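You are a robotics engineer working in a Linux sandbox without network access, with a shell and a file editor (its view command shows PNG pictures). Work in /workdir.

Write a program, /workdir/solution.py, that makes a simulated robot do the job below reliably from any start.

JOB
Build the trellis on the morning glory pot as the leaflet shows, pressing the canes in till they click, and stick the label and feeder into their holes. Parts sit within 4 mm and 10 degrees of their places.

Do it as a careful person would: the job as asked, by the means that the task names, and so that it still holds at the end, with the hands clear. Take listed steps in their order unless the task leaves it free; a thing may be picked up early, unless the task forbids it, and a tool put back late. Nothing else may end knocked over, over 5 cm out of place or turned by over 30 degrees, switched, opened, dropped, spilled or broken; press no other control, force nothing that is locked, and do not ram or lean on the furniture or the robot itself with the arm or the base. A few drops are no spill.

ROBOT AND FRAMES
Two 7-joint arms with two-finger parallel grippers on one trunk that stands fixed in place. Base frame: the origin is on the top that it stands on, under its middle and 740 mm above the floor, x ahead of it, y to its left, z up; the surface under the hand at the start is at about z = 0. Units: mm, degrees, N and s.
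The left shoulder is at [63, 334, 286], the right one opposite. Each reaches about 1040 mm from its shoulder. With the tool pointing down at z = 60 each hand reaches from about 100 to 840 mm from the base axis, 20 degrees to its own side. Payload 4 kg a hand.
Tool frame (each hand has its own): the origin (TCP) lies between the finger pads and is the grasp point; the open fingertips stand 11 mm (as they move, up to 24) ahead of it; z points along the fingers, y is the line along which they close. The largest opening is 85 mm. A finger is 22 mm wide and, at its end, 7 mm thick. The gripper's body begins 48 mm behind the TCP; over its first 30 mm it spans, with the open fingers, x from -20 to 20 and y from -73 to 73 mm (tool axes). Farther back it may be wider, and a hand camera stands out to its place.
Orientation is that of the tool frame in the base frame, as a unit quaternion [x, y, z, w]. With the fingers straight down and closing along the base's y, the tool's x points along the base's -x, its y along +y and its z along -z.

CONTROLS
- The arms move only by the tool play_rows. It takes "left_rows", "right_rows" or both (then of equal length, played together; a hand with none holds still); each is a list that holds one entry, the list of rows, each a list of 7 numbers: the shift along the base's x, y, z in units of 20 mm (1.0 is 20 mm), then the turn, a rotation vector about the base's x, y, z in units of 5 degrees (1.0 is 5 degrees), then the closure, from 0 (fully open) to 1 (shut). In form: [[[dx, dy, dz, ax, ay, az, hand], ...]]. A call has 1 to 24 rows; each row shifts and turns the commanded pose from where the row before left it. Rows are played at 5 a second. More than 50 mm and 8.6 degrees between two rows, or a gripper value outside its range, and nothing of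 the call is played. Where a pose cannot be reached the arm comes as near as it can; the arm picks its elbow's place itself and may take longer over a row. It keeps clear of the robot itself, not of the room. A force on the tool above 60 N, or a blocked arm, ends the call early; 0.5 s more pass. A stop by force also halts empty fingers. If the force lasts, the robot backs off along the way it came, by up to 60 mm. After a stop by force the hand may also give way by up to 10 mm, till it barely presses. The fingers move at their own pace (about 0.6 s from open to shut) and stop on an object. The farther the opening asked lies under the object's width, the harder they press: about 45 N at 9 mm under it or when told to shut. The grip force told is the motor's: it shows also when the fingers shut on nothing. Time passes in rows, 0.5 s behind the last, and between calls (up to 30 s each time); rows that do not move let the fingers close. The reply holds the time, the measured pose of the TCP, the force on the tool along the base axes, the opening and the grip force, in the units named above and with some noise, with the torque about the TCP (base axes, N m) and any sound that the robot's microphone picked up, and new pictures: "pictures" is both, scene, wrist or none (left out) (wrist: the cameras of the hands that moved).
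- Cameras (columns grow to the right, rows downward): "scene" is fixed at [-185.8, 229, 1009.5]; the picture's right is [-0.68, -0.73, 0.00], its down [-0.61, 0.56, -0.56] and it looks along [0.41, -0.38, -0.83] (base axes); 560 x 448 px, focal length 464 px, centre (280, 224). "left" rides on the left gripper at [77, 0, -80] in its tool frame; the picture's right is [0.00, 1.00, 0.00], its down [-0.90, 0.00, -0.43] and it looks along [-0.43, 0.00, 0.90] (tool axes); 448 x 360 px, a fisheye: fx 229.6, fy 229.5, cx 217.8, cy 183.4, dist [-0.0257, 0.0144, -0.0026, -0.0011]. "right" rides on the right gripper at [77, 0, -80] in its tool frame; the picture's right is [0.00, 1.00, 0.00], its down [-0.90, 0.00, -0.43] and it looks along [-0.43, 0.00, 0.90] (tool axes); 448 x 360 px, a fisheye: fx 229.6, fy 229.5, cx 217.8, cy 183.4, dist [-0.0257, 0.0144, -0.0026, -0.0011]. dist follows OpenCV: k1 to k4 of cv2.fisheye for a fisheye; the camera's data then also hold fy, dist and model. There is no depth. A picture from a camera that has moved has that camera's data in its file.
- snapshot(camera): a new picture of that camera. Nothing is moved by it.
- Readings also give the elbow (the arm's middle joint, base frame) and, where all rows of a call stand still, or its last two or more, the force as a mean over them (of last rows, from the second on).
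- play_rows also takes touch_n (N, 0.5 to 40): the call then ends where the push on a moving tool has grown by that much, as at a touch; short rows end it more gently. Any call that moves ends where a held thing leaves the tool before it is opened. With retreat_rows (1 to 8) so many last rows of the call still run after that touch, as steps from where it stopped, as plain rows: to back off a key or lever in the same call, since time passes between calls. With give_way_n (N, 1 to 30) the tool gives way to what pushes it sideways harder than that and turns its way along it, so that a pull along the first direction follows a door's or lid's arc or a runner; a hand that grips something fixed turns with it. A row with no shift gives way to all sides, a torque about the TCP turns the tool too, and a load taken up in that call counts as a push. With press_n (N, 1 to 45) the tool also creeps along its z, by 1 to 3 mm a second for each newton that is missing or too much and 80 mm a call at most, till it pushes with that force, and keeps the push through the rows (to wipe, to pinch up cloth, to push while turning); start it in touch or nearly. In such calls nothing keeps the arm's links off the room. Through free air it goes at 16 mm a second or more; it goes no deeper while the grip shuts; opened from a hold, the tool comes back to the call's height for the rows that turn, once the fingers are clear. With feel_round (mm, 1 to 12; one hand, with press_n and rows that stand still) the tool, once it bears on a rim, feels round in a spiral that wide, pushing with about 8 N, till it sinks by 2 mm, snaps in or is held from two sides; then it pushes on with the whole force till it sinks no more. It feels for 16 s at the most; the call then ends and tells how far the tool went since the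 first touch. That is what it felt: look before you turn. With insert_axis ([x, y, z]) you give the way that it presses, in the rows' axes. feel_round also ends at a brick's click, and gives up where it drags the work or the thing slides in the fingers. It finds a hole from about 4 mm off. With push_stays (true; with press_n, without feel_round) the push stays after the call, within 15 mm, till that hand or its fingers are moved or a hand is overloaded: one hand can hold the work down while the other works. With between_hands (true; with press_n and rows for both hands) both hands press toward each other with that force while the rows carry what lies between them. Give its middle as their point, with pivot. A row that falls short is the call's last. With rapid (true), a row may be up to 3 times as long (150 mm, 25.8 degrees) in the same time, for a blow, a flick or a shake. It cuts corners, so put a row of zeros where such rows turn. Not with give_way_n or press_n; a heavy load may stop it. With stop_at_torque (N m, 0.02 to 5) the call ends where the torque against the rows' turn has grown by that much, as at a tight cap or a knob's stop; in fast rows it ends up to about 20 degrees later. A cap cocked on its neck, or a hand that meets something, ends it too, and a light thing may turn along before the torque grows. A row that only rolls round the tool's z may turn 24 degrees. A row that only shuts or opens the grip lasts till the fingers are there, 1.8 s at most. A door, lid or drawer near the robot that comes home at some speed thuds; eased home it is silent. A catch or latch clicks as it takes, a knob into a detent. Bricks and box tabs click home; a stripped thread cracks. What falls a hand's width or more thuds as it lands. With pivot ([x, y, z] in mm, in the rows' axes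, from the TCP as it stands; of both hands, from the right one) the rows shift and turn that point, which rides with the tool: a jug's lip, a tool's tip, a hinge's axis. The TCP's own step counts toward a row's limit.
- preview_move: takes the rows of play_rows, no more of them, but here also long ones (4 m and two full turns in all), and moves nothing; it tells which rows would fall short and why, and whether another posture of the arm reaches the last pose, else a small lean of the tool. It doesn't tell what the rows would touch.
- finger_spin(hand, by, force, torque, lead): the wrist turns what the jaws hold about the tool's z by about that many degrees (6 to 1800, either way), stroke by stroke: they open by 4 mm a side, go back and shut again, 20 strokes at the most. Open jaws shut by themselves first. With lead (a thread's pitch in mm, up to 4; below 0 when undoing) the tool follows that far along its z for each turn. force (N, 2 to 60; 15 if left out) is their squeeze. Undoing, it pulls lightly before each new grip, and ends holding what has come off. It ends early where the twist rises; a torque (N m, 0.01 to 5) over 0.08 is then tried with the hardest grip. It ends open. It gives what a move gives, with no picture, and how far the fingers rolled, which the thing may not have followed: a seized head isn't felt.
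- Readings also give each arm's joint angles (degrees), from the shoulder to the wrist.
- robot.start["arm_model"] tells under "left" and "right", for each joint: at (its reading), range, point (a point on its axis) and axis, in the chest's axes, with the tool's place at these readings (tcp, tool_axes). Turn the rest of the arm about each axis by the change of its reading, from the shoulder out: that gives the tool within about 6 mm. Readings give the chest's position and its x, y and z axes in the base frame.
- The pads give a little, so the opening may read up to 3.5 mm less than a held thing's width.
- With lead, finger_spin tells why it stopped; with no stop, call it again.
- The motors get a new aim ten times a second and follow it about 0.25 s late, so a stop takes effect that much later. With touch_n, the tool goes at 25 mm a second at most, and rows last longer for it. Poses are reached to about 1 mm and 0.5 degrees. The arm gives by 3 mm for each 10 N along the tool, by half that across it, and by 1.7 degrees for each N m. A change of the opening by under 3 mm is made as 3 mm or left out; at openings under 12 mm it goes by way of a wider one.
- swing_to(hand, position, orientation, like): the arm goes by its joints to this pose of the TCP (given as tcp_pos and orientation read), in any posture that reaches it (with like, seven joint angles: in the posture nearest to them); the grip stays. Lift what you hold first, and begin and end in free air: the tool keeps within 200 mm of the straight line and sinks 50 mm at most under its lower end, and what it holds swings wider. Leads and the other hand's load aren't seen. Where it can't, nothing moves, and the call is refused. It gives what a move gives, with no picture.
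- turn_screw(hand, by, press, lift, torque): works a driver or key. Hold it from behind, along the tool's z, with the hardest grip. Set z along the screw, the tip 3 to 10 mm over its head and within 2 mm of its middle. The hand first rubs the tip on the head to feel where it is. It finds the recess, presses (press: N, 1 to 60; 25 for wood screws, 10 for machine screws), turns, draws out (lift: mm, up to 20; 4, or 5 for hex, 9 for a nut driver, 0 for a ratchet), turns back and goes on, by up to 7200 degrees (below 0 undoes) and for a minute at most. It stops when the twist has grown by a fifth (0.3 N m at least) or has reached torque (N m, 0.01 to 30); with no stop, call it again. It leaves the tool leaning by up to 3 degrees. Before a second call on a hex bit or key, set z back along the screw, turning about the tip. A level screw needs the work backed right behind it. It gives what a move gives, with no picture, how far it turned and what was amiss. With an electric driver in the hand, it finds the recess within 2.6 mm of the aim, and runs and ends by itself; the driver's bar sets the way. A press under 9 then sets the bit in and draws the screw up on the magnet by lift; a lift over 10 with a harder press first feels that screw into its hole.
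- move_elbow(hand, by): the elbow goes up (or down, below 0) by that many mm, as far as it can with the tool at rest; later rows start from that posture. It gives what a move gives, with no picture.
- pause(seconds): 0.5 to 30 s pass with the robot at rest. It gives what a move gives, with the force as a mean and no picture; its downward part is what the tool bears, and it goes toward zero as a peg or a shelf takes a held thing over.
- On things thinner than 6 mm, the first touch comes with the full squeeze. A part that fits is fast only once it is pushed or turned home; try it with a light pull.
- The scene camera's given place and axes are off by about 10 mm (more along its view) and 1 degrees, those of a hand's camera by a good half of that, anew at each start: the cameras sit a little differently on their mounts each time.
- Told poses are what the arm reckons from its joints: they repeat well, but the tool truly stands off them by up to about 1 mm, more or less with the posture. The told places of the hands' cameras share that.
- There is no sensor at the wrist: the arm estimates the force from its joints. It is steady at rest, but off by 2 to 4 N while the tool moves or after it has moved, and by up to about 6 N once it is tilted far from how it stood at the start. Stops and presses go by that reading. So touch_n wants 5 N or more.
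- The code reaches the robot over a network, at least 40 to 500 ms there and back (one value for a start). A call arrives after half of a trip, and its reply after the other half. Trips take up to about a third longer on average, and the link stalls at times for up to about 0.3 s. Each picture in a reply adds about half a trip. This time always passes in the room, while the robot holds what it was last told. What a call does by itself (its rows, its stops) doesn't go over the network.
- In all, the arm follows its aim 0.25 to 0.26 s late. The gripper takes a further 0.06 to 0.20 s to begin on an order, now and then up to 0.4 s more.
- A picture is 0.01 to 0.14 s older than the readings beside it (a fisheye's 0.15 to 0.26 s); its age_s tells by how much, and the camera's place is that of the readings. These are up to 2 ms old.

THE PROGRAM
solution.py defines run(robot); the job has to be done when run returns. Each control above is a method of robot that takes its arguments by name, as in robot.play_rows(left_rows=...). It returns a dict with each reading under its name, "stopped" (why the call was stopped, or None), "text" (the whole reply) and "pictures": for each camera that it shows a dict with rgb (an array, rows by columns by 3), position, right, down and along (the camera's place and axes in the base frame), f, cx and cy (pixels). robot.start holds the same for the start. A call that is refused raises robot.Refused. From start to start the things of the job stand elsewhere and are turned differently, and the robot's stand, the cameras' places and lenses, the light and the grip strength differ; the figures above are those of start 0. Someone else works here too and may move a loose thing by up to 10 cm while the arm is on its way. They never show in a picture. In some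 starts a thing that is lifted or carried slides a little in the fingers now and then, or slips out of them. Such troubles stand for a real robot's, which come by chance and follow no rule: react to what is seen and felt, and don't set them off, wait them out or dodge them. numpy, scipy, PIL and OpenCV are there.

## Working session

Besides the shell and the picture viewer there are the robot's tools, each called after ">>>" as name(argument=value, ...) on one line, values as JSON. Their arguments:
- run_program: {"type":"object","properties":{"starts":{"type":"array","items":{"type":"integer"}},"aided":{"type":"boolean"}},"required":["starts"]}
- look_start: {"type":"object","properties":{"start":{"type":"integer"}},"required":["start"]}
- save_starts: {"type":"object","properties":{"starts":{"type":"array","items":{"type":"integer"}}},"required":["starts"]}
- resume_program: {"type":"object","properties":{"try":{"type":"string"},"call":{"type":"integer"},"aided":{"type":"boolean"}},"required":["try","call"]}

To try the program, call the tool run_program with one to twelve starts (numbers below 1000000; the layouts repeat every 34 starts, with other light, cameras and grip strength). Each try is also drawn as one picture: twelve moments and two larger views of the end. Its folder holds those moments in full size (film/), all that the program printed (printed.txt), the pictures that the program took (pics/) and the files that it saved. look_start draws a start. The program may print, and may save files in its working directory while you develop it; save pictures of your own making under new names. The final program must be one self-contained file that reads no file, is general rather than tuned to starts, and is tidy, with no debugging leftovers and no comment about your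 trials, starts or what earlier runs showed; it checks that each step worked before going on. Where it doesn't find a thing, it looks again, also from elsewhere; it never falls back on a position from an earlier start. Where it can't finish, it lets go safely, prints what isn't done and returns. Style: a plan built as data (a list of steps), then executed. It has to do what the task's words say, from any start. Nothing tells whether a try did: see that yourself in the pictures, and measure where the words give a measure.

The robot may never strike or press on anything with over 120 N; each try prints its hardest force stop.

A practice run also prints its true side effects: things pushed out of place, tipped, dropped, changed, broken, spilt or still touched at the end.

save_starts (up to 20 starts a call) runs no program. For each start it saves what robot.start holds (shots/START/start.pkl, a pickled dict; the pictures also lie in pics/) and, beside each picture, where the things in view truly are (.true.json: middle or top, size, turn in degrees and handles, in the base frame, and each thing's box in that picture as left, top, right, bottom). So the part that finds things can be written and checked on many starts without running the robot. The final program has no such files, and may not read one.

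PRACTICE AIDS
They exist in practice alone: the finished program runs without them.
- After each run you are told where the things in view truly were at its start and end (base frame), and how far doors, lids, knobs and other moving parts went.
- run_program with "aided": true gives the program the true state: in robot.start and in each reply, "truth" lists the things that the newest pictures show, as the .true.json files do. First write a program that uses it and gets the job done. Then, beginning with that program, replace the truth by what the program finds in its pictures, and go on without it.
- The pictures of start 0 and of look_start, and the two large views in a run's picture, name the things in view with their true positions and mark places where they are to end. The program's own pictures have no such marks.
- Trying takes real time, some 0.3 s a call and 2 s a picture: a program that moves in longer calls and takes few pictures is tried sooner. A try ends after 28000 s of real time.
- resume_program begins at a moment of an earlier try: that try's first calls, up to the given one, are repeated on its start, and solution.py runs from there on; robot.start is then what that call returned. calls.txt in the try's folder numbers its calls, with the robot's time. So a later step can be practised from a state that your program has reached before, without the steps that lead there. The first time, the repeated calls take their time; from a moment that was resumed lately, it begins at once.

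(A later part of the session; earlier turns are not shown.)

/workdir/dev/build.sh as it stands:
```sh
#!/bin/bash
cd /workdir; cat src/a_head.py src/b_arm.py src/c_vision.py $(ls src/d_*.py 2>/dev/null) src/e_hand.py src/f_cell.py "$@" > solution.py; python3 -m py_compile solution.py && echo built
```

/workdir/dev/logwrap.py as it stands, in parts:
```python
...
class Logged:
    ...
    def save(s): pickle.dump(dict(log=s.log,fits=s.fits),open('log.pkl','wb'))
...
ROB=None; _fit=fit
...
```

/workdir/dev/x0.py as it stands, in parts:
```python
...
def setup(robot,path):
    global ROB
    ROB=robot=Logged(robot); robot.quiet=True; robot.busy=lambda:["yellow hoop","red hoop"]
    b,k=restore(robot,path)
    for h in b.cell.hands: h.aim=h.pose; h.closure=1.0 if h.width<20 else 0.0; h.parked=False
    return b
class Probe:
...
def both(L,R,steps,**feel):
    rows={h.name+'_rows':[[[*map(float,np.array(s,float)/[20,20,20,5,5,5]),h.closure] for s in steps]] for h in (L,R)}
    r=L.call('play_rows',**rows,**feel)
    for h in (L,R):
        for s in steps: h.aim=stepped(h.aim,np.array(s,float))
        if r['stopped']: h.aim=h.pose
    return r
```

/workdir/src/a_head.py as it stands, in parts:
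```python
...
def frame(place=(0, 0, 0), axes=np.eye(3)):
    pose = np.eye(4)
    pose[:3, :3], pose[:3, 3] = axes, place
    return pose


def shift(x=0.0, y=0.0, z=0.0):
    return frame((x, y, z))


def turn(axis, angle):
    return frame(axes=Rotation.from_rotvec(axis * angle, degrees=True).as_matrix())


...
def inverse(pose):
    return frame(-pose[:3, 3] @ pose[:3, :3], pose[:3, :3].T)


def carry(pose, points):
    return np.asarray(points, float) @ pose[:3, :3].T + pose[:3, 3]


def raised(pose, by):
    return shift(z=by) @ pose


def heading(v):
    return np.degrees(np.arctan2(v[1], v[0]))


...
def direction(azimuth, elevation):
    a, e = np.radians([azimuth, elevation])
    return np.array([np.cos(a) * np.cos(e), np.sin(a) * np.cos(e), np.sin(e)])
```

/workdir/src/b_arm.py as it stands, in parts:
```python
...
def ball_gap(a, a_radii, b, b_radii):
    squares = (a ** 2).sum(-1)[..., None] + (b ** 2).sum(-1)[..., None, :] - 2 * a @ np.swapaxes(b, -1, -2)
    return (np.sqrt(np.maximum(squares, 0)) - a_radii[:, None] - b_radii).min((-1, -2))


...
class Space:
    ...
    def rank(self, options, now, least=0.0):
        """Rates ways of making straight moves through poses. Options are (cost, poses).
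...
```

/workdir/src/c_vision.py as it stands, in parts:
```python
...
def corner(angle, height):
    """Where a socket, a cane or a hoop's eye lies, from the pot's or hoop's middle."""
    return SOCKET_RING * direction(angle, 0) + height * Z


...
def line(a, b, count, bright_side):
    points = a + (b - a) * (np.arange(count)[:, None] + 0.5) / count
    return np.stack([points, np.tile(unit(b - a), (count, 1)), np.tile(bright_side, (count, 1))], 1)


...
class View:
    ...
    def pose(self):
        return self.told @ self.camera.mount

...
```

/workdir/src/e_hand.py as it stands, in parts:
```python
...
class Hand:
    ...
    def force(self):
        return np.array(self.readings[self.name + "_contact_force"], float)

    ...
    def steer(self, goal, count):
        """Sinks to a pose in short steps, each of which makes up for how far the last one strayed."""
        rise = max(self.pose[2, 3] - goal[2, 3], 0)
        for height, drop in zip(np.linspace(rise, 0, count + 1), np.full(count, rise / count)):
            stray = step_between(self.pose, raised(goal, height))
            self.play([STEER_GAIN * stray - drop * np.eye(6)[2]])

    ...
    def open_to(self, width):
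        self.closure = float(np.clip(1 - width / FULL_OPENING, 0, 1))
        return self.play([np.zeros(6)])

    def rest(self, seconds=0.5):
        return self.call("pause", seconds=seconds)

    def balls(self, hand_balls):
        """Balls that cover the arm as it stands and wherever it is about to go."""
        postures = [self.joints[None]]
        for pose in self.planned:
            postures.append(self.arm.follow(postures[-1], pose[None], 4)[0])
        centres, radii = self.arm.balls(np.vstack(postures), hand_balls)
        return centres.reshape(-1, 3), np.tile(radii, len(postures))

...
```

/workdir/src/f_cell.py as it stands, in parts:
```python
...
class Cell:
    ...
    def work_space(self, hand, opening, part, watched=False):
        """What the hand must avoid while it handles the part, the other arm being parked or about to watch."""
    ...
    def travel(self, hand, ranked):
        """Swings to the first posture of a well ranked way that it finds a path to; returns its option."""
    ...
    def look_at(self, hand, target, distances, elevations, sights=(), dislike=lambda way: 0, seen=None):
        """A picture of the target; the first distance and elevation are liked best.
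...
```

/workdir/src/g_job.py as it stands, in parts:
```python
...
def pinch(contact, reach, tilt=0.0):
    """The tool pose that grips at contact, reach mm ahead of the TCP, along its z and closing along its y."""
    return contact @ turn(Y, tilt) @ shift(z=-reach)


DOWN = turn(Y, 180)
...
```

```bash
cd /workdir && cat > dev/x1.py <<'EOF'
def run(robot):
    b=setup(robot,'/workdir/runs/012_start9/state7.pkl'); L,R=b.cell.hands; c=b.cell; R.load=None; R.closure=1-13.5/85
    P=Probe(b,R,'yellow',shift(404.2,-410.3)@turn(Z,-0.25),shift(405.1,-410.1,312)@turn(Z,-0.9))
    def Q(tag): P.grasp=None; return P(tag)
    Q('start'); c.things.pop('yellow',None)
    def level(z=0): return shift(*P.pot[:2,3],340+z)@turn(Z,heading(P.pot[:2,0]))
    R.line(raised(R.aim,30)); R.open_to(24)
    G=[(0,pinch(frame(corner(a,6))@turn(Z,a+f)@DOWN,20,0)) for a in (270,) for f in (90,270)]
    opts=[(k,[raised(P.hoop@g,90),P.hoop@g,level(-119)@g]) for k,g in G]
    rk=c.work_space(R,24,'yellow').rank(opts,R.joints,-5); print(len(rk))
    w=c.travel(R,rk); g=G[w][1]
    c.look_at(L,carry(P.pot,320*Z),(260,300,340),(40,30,50)); Q('over')
    R.line(raised(P.hoop@g,15),10); R.steer(P.hoop@g,3); R.open_to(0); Q('gripped')
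    def go(dx,dy,yaw,z=-30):
        goal=shift(dx,dy)@level(z)@turn(Z,yaw)@P.grasp
        R.line(goal,1.0); R.steer(goal,1)
    go(0,0,0); P('centre')
    for a in (0,180,90,270):
        d=2.8*direction(a,0); go(d[0],d[1],0); P(f'dir {a}')
        print('     rel',(P.hoop[:2,3]-P.pot[:2,3]),'along %.2f'%((P.hoop[:3,3]-P.pot[:3,3])@direction(a,0)),'yaw %.2f'%(heading(P.hoop[:2,0])-heading(P.pot[:2,0])))
        go(0,0,0)
    for y in (1.8,-1.8):
        go(0,0,y); P(f'yaw {y}')
        print('     rel',(P.hoop[:2,3]-P.pot[:2,3]),'yaw %.2f'%(heading(P.hoop[:2,0])-heading(P.pot[:2,0])))
        go(0,0,0)
    P('centre')
    for z in (-35,-40,-50,-60):
        R.steer(level(z)@P.grasp,4); e=P(f'z {z}')
        if np.ptp(e[:,2])>8: break
    R.open_to(20); R.rest(1); Q('free')
    print([t for t in ROB.truth if 'yellow' in t['name']])
    ROB.save()
EOF
dev/build.sh src/g_job.py dev/logwrap.py dev/x0.py dev/x1.py
```

```text
built
```

>>> resume_program(try="027_start9", call=607, aided=true)

```text
start 9: the program ran to its end; ended at 1174 s after 112 calls; force stops 0; side effects: none; picture: runs/028_start9/film.png
truly, at the start (base frame, mm): yellow hoop middle [146.0, -654.0, 6.0], turned -46.0 degrees; red hoop middle [584.0, -800.0, 6.0], turned 26.0 degrees; plant label middle [483.0, -557.0, 51.0], turned -77.0 degrees; plant feeder middle [497.0, -617.0, 62.0], turned -77.0 degrees; green cane middle [151.0, -176.0, 17.0], turned -172.0 degrees; green cane middle [193.0, -171.0, 17.0], turned 8.0 degrees; green cane middle [237.0, -165.0, 17.0], turned 8.0 degrees; green cane middle [280.0, -159.0, 17.0], turned 8.0 degrees; morning glory pot middle [405.0, -410.0, 106.0], turned -90.0 degrees; label block middle [490.0, -586.0, 18.0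], turned -77.0 degrees; trellis leaflet middle [600.0, -79.0, 133.0], turned -85.0 degrees
truly, at the end (base frame, mm): yellow hoop middle [402.0, -412.0, 310.0], turned -91.0 degrees; red hoop middle [584.0, -800.0, 6.0], turned 26.0 degrees; plant label middle [361.0, -391.0, 115.0], turned -92.0 degrees; plant feeder middle [376.0, -449.0, 126.0], turned -8.0 degrees; green cane middle [338.0, -344.0, 223.0], turned -104.0 degrees; green cane middle [467.0, -479.0, 223.0], turned 70.0 degrees; green cane middle [334.0, -476.0, 223.0], turned 72.0 degrees; green cane middle [470.0, -347.0, 223.0], turned -61.0 degrees; morning glory pot middle [402.0, -412.0, 106.0], turned -91.0 degrees; label block middle [490.0, -586.0, 18.0], turned -77.0 degrees; trellis leaflet middle [600.0, -79.0, 133.0], turned -85.0 degrees
403.8 -410. ] -0.65 eyes [  0.   -1.9 -31.1] [  0.6  -1.  -31.2] [ -0.3  -1.5 -29.9] [ -0.1  -1.2 -29.8] ct [0, 0, 0, 0] ([405.0, -411.0, 106.0], -91.0, 0)
     rel [-0.56 -0.74] along 0.56 yaw -0.19
dir 90 F [-0.2 -4.8 -3.3] hoop [ 404.  -407.7  309.8] -0.62 tips [ 403.1 -407.7] -0.88 eyes [  0.8  -0.1 -30.5] [  1.5  -0.8 -30.6] [  1.5  -1.2 -29.9] [  1.2   0.6 -29.7] ct [0, 0, 0, 0] ([404.0, -410.0, 106.0], -91.0, 0)
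     rel [ 0.86 -0.  ] along -0.00 yaw 0.26
dir 270 F [-0.9  2.2 -3.7] hoop [ 403.1 -410.8  309.8] -1.26 tips [ 403.1 -410.3] -1.17 eyes [  0.4  -1.7 -30.3] [  1.   -0.6 -30.4] [  0.2  -1.7 -30.1] [ -0.   -0.2 -30.1] ct [0, 0, 0, 0] ([404.0, -411.0, 106.0], -91.0, 0)
     rel [-0.01 -0.46] along 0.46 yaw -0.09
yaw 1.8 F [-3.  -2.9 -1.7] hoop [ 403.9 -410.7  309.6] 0.43 tips [ 402.9 -410.8] 0.05 eyes [  0.8  -0.5 -30.2] [  1.4  -0.7 -30.4] [  1.8  -2.1 -30.5] [  1.7   0.8 -30.3] ct [0, 0, 0, 0] ([404.0, -411.0, 106.0], -90.0, 0)
     rel [0.98 0.09] yaw 0.38
yaw -1.8 F [ 1.6 -2.1 -0.9] hoop [ 401.9 -411.7  309.8] -1.35 tips [ 402.1 -411.1] -0.99 eyes [  0.6  -2.  -30. ] [  1.   -0.7 -30.4] [ -0.5  -1.8 -30.4] [ -0.1  -1.5 -30. ] ct [0, 0, 0, 0] ([403.0, -412.0, 106.0], -91.0, 0)
     rel [-0.24 -0.59] yaw -0.36
centre F [ 0.2 -1.4 -2.1] hoop [ 402.3 -411.7  309.7] -1.12 tips [ 402.2 -411.3] -0.95 eyes [  0.6  -1.4 -30.1] [  1.   -1.  -30.2] [  0.2  -1.8 -30.4] [  0.5  -1.3 -30.3] ct [0, 0, 0, 0] ([403.0, -412.0, 106.0], -91.0, 0)
z -35 F [ 0.5 -3.   5.5] hoop [ 402.6 -411.3  308.8] -0.95 tips [ 402.1 -411.4] -1.04 eyes [  0.8  -1.1 -28.3] [  1.1  -0.5 -29.1] [  0.9  -1.5 -34.1] [  1.2  -0.4 -33.4] ct [0, 0, 0, 0] ([403.0, -412.0, 106.0], -91.0, 0)
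z -40 F [ 0.7 -2.8  5.9] hoop [ 402.5 -412.7  300.8] -0.95 tips [ 401.8 -411.1] -1.04 eyes [  0.8  -2.5 -40.1] [  1.   -1.8 -40. ] [  0.6  -3.2 -38.2] [  1.1  -1.3 -38.3] ct [0, 0, 0, 0] ([403.0, -412.0, 106.0], -91.0, 0)
z -50 F [ 1.5 -5.1 12.7] hoop [ 403.1 -412.3  290.1] -1.25 tips [ 401.5 -411.5] -1.44 eyes [  1.5  -1.2 -44.5] [  2.   -1.2 -54. ] [  2.2  -3.8 -55.2] [  1.9  -0.2 -45.7] ct [0, 0, 0, 0] ([402.0, -412.0, 106.0], -91.0, 0)
free F [-1.9 -0.2 -0.4] hoop [ 403.2 -411.5  292.7] -1.54 tips [ 401.5 -411.3] -1.59 eyes [  1.6  -0.8 -39.4] [  2.1  -0.4 -48.9] [  2.2  -2.8 -55.1] [  1.8  -0.  -45.7] ct [0, 0, 0, 0] ([402.0, -412.0, 106.0], -91.0, 0)
[{'name': 'yellow hoop', 'centre': [402.0, -412.0, 310.0], 'size': [193.0, 193.0, 12.0], 'yaw': -91.0, 'tilt': 9, 'foot_top_z': [289.0, 332.0]}]
```

```bash
cd /workdir; cut -c1-300 runs/028_start9/printed.txt | head -16
```

```text
start F [-2.2  0.2 -1.5] hoop [ 403.8 -410.   307. ] -0.55 tips [ 404.2 -410.2] -0.47 eyes [ -1.1  -0.3 -42.1] [  0.5  -0.9 -26.2] [  1.4   0.8 -23.8] [ -0.4   0.4 -39.7] ct [0, 0, 0, 0] ([405.0, -410.0, 106.0], -90.0, 0)
15
over F [-0.5 -0.5  0.3] hoop [ 403.9 -409.8  306.9] -0.5 tips [ 404.4 -409.8] -0.5 eyes [ -1.   -0.4 -42.3] [  0.1  -0.2 -26.3] [  0.5  -0.3 -23.9] [ -0.8   1.  -40. ] ct [0, 0, 0, 0] ([405.0, -410.0, 106.0], -90.0, 0)
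gripped F [-1.5  2.9 -0.5] hoop [ 404.  -410.3  306.7] -0.39 tips [ 404.5 -410.1] -0.28 eyes [ -0.5  -1.3 -42.6] [  0.3  -0.4 -26.4] [  0.1  -2.3 -23.9] [ -0.8   0.1 -40.2] ct [0, 0, 0, 0] ([405.0, -410.0, 106.0], -90.0, 0)
centre F [-0.7  1.2 -3.2] hoop [ 404.3 -410.   309.1] -0.21 tips [ 404.5 -409.7] -0.31 eyes [  0.2  -1.2 -31.3] [  0.7  -1.2 -31.1] [  0.5  -1.3 -30.5] [  0.6  -0.5 -30.6] ct [0, 0, 0, 0] ([405.0, -410.0, 106.0], -90.0, 0)
dir 0 F [-4.  -0.4 -0.6] hoop [ 405.4 -410.1  309.1] 0.47 tips [ 404.7 -409.9] -0.05 eyes [  0.5  -0.4 -32.2] [  0.8  -1.1 -31.2] [  1.1  -3.1 -29.7] [  1.8   0.3 -30.6] ct [0, 0, 0, 0] ([405.0, -411.0, 106.0], -90.0, 0)
     rel [ 0.71 -0.17] along 0.71 yaw 0.52
dir 180 F [ 2.5 -3.  -1.9] hoop [ 403.2 -410.8  309.5] -0.84 tips [ 403.8 -410. ] -0.65 eyes [  0.   -1.9 -31.1] [  0.6  -1.  -31.2] [ -0.3  -1.5 -29.9] [ -0.1  -1.2 -29.8] ct [0, 0, 0, 0] ([405.0, -411.0, 106.0], -91.0, 0)
     rel [-0.56 -0.74] along 0.56 yaw -0.19
dir 90 F [-0.2 -4.8 -3.3] hoop [ 404.  -407.7  309.8] -0.62 tips [ 403.1 -407.7] -0.88 eyes [  0.8  -0.1 -30.5] [  1.5  -0.8 -30.6] [  1.5  -1.2 -29.9] [  1.2   0.6 -29.7] ct [0, 0, 0, 0] ([404.0, -410.0, 106.0], -91.0, 0)
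     rel [ 0.86 -0.  ] along -0.00 yaw 0.26
dir 270 F [-0.9  2.2 -3.7] hoop [ 403.1 -410.8  309.8] -1.26 tips [ 403.1 -410.3] -1.17 eyes [  0.4  -1.7 -30.3] [  1.   -0.6 -30.4] [  0.2  -1.7 -30.1] [ -0.   -0.2 -30.1] ct [0, 0, 0, 0] ([404.0, -411.0, 106.0], -91.0, 0)
     rel [-0.01 -0.46] along 0.46 yaw -0.09
yaw 1.8 F [-3.  -2.9 -1.7] hoop [ 403.9 -410.7  309.6] 0.43 tips [ 402.9 -410.8] 0.05 eyes [  0.8  -0.5 -30.2] [  1.4  -0.7 -30.4] [  1.8  -2.1 -30.5] [  1.7   0.8 -30.3] ct [0, 0, 0, 0] ([404.0, -411.0, 106.0], -90.0, 0)
     rel [0.98 0.09] yaw 0.38
yaw -1.8 F [ 1.6 -2.1 -0.9] hoop [ 401.9 -411.7  309.8] -1.35 tips [ 402.1 -411.1] -0.99 eyes [  0.6  -2.  -30. ] [  1.   -0.7 -30.4] [ -0.5  -1.8 -30.4] [ -0.1  -1.5 -30. ] ct [0, 0, 0, 0] ([403.0, -412.0, 106.0], -91.0, 0)
```

```bash
cd /workdir && cat >> dev/x0.py <<'EOF'
PRESS_OPENING=30.0
def pressing(azimuth,slant,flip,w=PRESS_OPENING):
    ahead=11+13*np.sqrt(1-(w/85)**2); r=np.sqrt(94**2-(w/2+3.5)**2)
    return turn(Z,azimuth)@shift(r,0,12)@turn(Y,180+slant)@shift(11*np.sign(slant),0,-ahead)@turn(Z,flip)
def plan_press(c,top,bottom,kind):
    spaces=[c.work_space(h,PRESS_OPENING,kind) for h in c.hands]; best=[]
    for a in range(0,360,90):
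        ways=[]
        for h,sp,az in zip(c.hands,spaces,(a,a+180)):
            G=[(0.15*s,pressing(az,s,f),s,f) for s in (0,15,30,45,60,75) for f in (0,180)]
            rk=sp.rank([(k,[top@g,bottom@g]) for k,g,_,_ in G],h.joints,2)[:25]
            ways.append([(cost,G[w],q) for cost,w,q in rk])
        print(a,[(len(w),round(w[0][0],1),w[0][1][2:]) if w else None for w in ways])
        for l,r in itertools.product(*ways):
            gap=ball_gap(*[x for h,sp,w in zip(c.hands,spaces,(l,r)) for x in h.arm.balls(w[2][None],sp.hand_balls)])[0]
            if gap>15: best.append((l[0]+r[0]+max(50-gap,0),l,r))
    return sorted(best,key=lambda x:x[0])
EOF
cat > dev/x1.py <<'EOF'
def run(robot):
    b=setup(robot,'/workdir/runs/012_start9/state7.pkl'); L,R=b.cell.hands; c=b.cell
    P=Probe(b,R,'yellow',b.cell.things['pot'],shift(405.3,-409.8,348)@turn(Z,-0.7))
    P('start'); R.load='yellow'; R.grasp=P.grasp
    def level(z=0): return shift(*P.pot[:2,3],340+z)@turn(Z,heading(P.pot[:2,0]))
    def Q(tag): P.grasp=None; return P(tag)
    R.open_to(20); R.load=None; R.line(raised(R.aim,60)); Q('free'); c.things['yellow']=P.hoop
    top=level(30); best=plan_press(c,top,level(-119),'yellow'); print(len(best),best[0][0],best[0][1][1][2:],best[0][2][1][2:])
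    G=[]
    for h,(cost,g,q) in ((R,best[0][2]),(L,best[0][1])):
        h.open_to(PRESS_OPENING); c.travel(h,[(cost,0,q)]); h.line(level(8)@g[1],8); G.append((h,g[1]))
    for h,g in G: h.rest()
    f0=[h.force.copy() for h,g in G]
    def show(): print('  ',[(h.name[0],(inverse(level())@h.pose@inverse(g))[:3,3].round(1),(h.force-f).round(0),h.width) for (h,g),f in zip(G,f0)])
    Q('over')
    for k in range(8):
        r=both(L,R,[[0,0,-1.5,0,0,0]]*2,touch_n=25); show(); r['stopped'] and print(r['stopped'])
    P.hoop=level(-14); Q('past')
    for k in range(11):
        r=both(L,R,[[0,0,-2.6,0,0,0]]*(4 if k<10 else 1),touch_n=20); show()
        if r['stopped']: print(r['stopped']); break
    P.hoop=G[0][0].pose@inverse(G[0][1]); Q('down')
    both(L,R,[[0,0,10,0,0,0]]*3); Q('free')
    print([t for t in ROB.truth if 'yellow' in t['name'] or 'pot' in t['name']])
    ROB.save()
EOF
dev/build.sh src/g_job.py dev/logwrap.py dev/x0.py dev/x1.py
```

```text
built
```

>>> resume_program(try="012_start9", call=454, aided=true)

```text
start 9: the program ran to its end; ended at 986 s after 55 calls; force stops 0; side effects: none; picture: runs/029_start9/film.png
truly, at the start (base frame, mm): yellow hoop middle [146.0, -654.0, 6.0], turned -46.0 degrees; red hoop middle [584.0, -800.0, 6.0], turned 26.0 degrees; plant label middle [483.0, -557.0, 51.0], turned -77.0 degrees; plant feeder middle [497.0, -617.0, 62.0], turned -77.0 degrees; green cane middle [151.0, -176.0, 17.0], turned -172.0 degrees; green cane middle [193.0, -171.0, 17.0], turned 8.0 degrees; green cane middle [237.0, -165.0, 17.0], turned 8.0 degrees; green cane middle [280.0, -159.0, 17.0], turned 8.0 degrees; morning glory pot middle [405.0, -410.0, 106.0], turned -90.0 degrees; label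 block middle [490.0, -586.0, 18.0], turned -77.0 degrees; trellis leaflet middle [600.0, -79.0, 133.0], turned -85.0 degrees
truly, at the end (base frame, mm): yellow hoop middle [405.0, -410.0, 231.0], turned -90.0 degrees; red hoop middle [584.0, -800.0, 6.0], turned 26.0 degrees; plant label middle [364.0, -390.0, 115.0], turned -91.0 degrees; plant feeder middle [380.0, -448.0, 126.0], turned -7.0 degrees; green cane middle [339.0, -343.0, 223.0], turned -105.0 degrees; green cane middle [471.0, -477.0, 223.0], turned 71.0 degrees; green cane middle [339.0, -477.0, 223.0], turned 73.0 degrees; green cane middle [472.0, -344.0, 223.0], turned -60.0 degrees; morning glory pot middle [405.0, -410.0, 106.0], turned -90.0 degrees; label block middle [490.0, -586.0, 18.0], turned -77.0 degrees; trellis leaflet middle [600.0, -79.0, 133.0], turned -85.0 degrees; cane rest middle [215.0, -170.0, 8.0], turned -82.0 degrees
.9 -0.8  3.2] hoop [ 404.8 -410.   324.2] -0.62 tips [ 404.6 -410.2] -0.34 eyes [  1.   -1.2 -17. ] [  0.6  -0.5 -13.6] [  0.4  -0.2 -14.6] [ -0.4   0.1 -18.1] ct [0, 0, 0, 0] ([405.0, -410.0, 106.0], -90.0, 0)
   [('r', array([  0.4,  -0.6, -22.6]), array([0., 3., 6.]), 30.0), ('l', array([  0.1,   0. , -17.5]), array([-2.,  2.,  8.]), 30.4)]
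   [('r', array([  0.2,  -0.9, -30.8]), array([ 0.,  2., 10.]), 30.0), ('l', array([ -0.4,  -0.5, -22.9]), array([-1.,  1., 13.]), 30.7)]
   [('r', array([  0. ,  -0.8, -41.6]), array([ 0., -1., 11.]), 30.4), ('l', array([ -0.1,  -0.4, -32.3]), array([-2.,  1., 16.]), 30.7)]
   [('r', array([  0.4,  -0.9, -52.3]), array([ 0.,  0., 11.]), 30.0), ('l', array([ -0.3,  -0.6, -42.7]), array([ 0.,  2., 16.]), 30.4)]
   [('r', array([ -0.1,  -0.6, -62.3]), array([ 1., -0., 11.]), 30.4), ('l', array([  0.3,  -0.3, -53.6]), array([-2.,  2., 15.]), 30.7)]
   [('r', array([  0. ,  -0.9, -72.4]), array([-1., -1., 12.]), 30.4), ('l', array([ -0.5,  -0.6, -64.4]), array([-1.,  2., 14.]), 30.4)]
   [('r', array([  0.4,  -1.1, -83.3]), array([ 0., -0., 11.]), 30.0), ('l', array([ -0.1,  -0.4, -74.5]), array([-2.,  2., 14.]), 30.4)]
   [('r', array([  0.1,  -0.8, -94.2]), array([-1.,  0., 11.]), 30.0), ('l', array([ -0.5,  -0.7, -84.5]), array([-2.,  3., 14.]), 30.4)]
   [('r', array([   0.6,   -0.8, -103.9]), array([-1., -1., 13.]), 30.0), ('l', array([  0. ,  -0.8, -95.7]), array([-2.,  4., 15.]), 30.7)]
   [('r', array([   0. ,   -1.3, -115. ]), array([ 1.,  0., 10.]), 30.0), ('l', array([  -0.5,   -1. , -106.2]), array([-1.,  3., 12.]), 30.7)]
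   [('r', array([   0.5,   -0.8, -117.5]), array([-0.,  0.,  9.]), 30.0), ('l', array([  -0.9,   -0.7, -108.9]), array([ 1.,  3., 14.]), 30.7)]
down F [-1.8 -0.8 10.4] hoop [ 404.4 -410.2  225.3] -0.44 tips [ 405.1 -410.4] -1.0 eyes [  -0.3   -0.5 -113.7] [  -2.5   -2.6 -109.7] [   0.6   -0.8 -115.7] [  -0.6    0.7 -119.7] ct [0, 0, 0, 0] ([405.0, -410.0, 106.0], -90.0, 0)
free F [-1.2 -0.3 -2.5] hoop [ 404.3 -409.9  224.9] -0.43 tips [ 404.1 -409.9] -0.29 eyes [   1.1   -1.3 -117.7] [  -0.1   -1.4 -110.6] [   0.6   -0.  -112.6] [  -0.3   -0.3 -119.7] ct [0, 0, 0, 0] ([405.0, -410.0, 106.0], -90.0, 0)
[{'name': 'yellow hoop', 'centre': [405.0, -410.0, 231.0], 'size': [193.0, 193.0, 12.0], 'yaw': -90.0, 'tilt': 3, 'foot_top_z': [219.0, 243.0]}, {'name': 'morning glory pot', 'centre': [405.0, -410.0, 106.0], 'size': [166.0, 166.0, 211.0], 'yaw': -90.0, 'tilt': 0, 'foot_top_z': [0.0, 211.0]}]
```

```bash
cd /workdir && cut -c1-260 runs/029_start9/printed.txt | head -20
```

```text
start F [-2.9 -0.4  1. ] hoop [ 404.9 -410.   342.3] -0.7 tips [ 404.9 -410.2] -0.24 eyes [ 0.4 -0.6  1.6] [0.8 0.8 2.2] [ 0.8 -0.3  3. ] [-0.9  0.2  2.4] ct [0, 0, 0, 0] ([405.0, -410.0, 106.0], -90.0, 0)
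free F [-1.  -2.2 -0.7] hoop [ 405.  -410.   340.4] -0.7 tips [ 404.7 -410.2] -0.36 eyes [ 0.3 -0.2 -0.9] [ 0.6  0.7 -0.1] [0.2 0.9 1.7] [-0.6  0.2  0.8] ct [0, 0, 0, 0] ([405.0, -410.0, 106.0], -90.0, 0)
0 [None, (25, np.float64(9.3), (0, 0))]
90 [(25, np.float64(10.7), (45, 0)), (25, np.float64(10.2), (0, 180))]
180 [None, (25, np.float64(9.7), (0, 180))]
270 [None, (25, np.float64(7.5), (15, 180))]
625 20.907523262583638 (45, 0) (0, 180)
over F [-1.8 -0.9  1. ] hoop [ 404.8 -410.   340.9] -0.8 tips [ 404.6 -410.1] -0.25 eyes [ 1.4 -1.6 -0.2] [ 1.  -0.5  0.4] [0.1 0.4 2.1] [-0.8  0.1  1.4] ct [0, 0, 0, 0] ([405.0, -410.0, 106.0], -90.0, 0)
   [('r', array([0.3, 0.3, 5.2]), array([-1.,  1., -0.]), 30.0), ('l', array([-0.1,  0.2,  5.7]), array([-1., -0.,  1.]), 30.4)]
   [('r', array([ 0.6, -0. ,  2.7]), array([-1.,  2.,  1.]), 30.0), ('l', array([-0.2,  0.2,  2.2]), array([-2.,  1.,  1.]), 30.4)]
   [('r', array([ 0.8, -0.2,  2.3]), array([-0.,  1.,  5.]), 30.0), ('l', array([-0.3,  0.2, -0.2]), array([-1.,  0.,  0.]), 30.4)]
   [('r', array([ 0.5,  0.2, -1.1]), array([-1.,  1.,  4.]), 30.0), ('l', array([-0. ,  0.4, -1.2]), array([-1.,  0.,  3.]), 30.4)]
   [('r', array([ 0.8,  0.3, -3. ]), array([-0.,  0.,  6.]), 30.0), ('l', array([ 0.5,  0.5, -3.3]), array([ 0., -0.,  4.]), 30.4)]
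   [('r', array([ 0.3,  0.2, -3.2]), array([-1.,  1., 11.]), 30.4), ('l', array([ 0.5,  0.3, -3.3]), array([-1., -1.,  6.]), 30.4)]
   [('r', array([-0.2, -0. , -3.8]), array([-2.,  1., 17.]), 30.4), ('l', array([ 0.8,  0.1, -3.2]), array([-0.,  0.,  7.]), 30.4)]
   [('r', array([ -0. ,  -0.2, -15.2]), array([-0.,  0.,  3.]), 30.0), ('l', array([ -0.2,   0.2, -14.9]), array([-1.,  1.,  1.]), 30.4)]
past F [-1.9 -0.8  3.2] hoop [ 404.8 -410.   324.2] -0.62 tips [ 404.6 -410.2] -0.34 eyes [  1.   -1.2 -17. ] [  0.6  -0.5 -13.6] [  0.4  -0.2 -14.6] [ -0.4   0.1 -18.1] ct [0, 0, 0, 0] ([405.0, -410.0, 106.0], -90.0, 0)
   [('r', array([  0.4,  -0.6, -22.6]), array([0., 3., 6.]), 30.0), ('l', array([  0.1,   0. , -17.5]), array([-2.,  2.,  8.]), 30.4)]
   [('r', array([  0.2,  -0.9, -30.8]), array([ 0.,  2., 10.]), 30.0), ('l', array([ -0.4,  -0.5, -22.9]), array([-1.,  1., 13.]), 30.7)]
   [('r', array([  0. ,  -0.8, -41.6]), array([ 0., -1., 11.]), 30.4), ('l', array([ -0.1,  -0.4, -32.3]), array([-2.,  1., 16.]), 30.7)]
```

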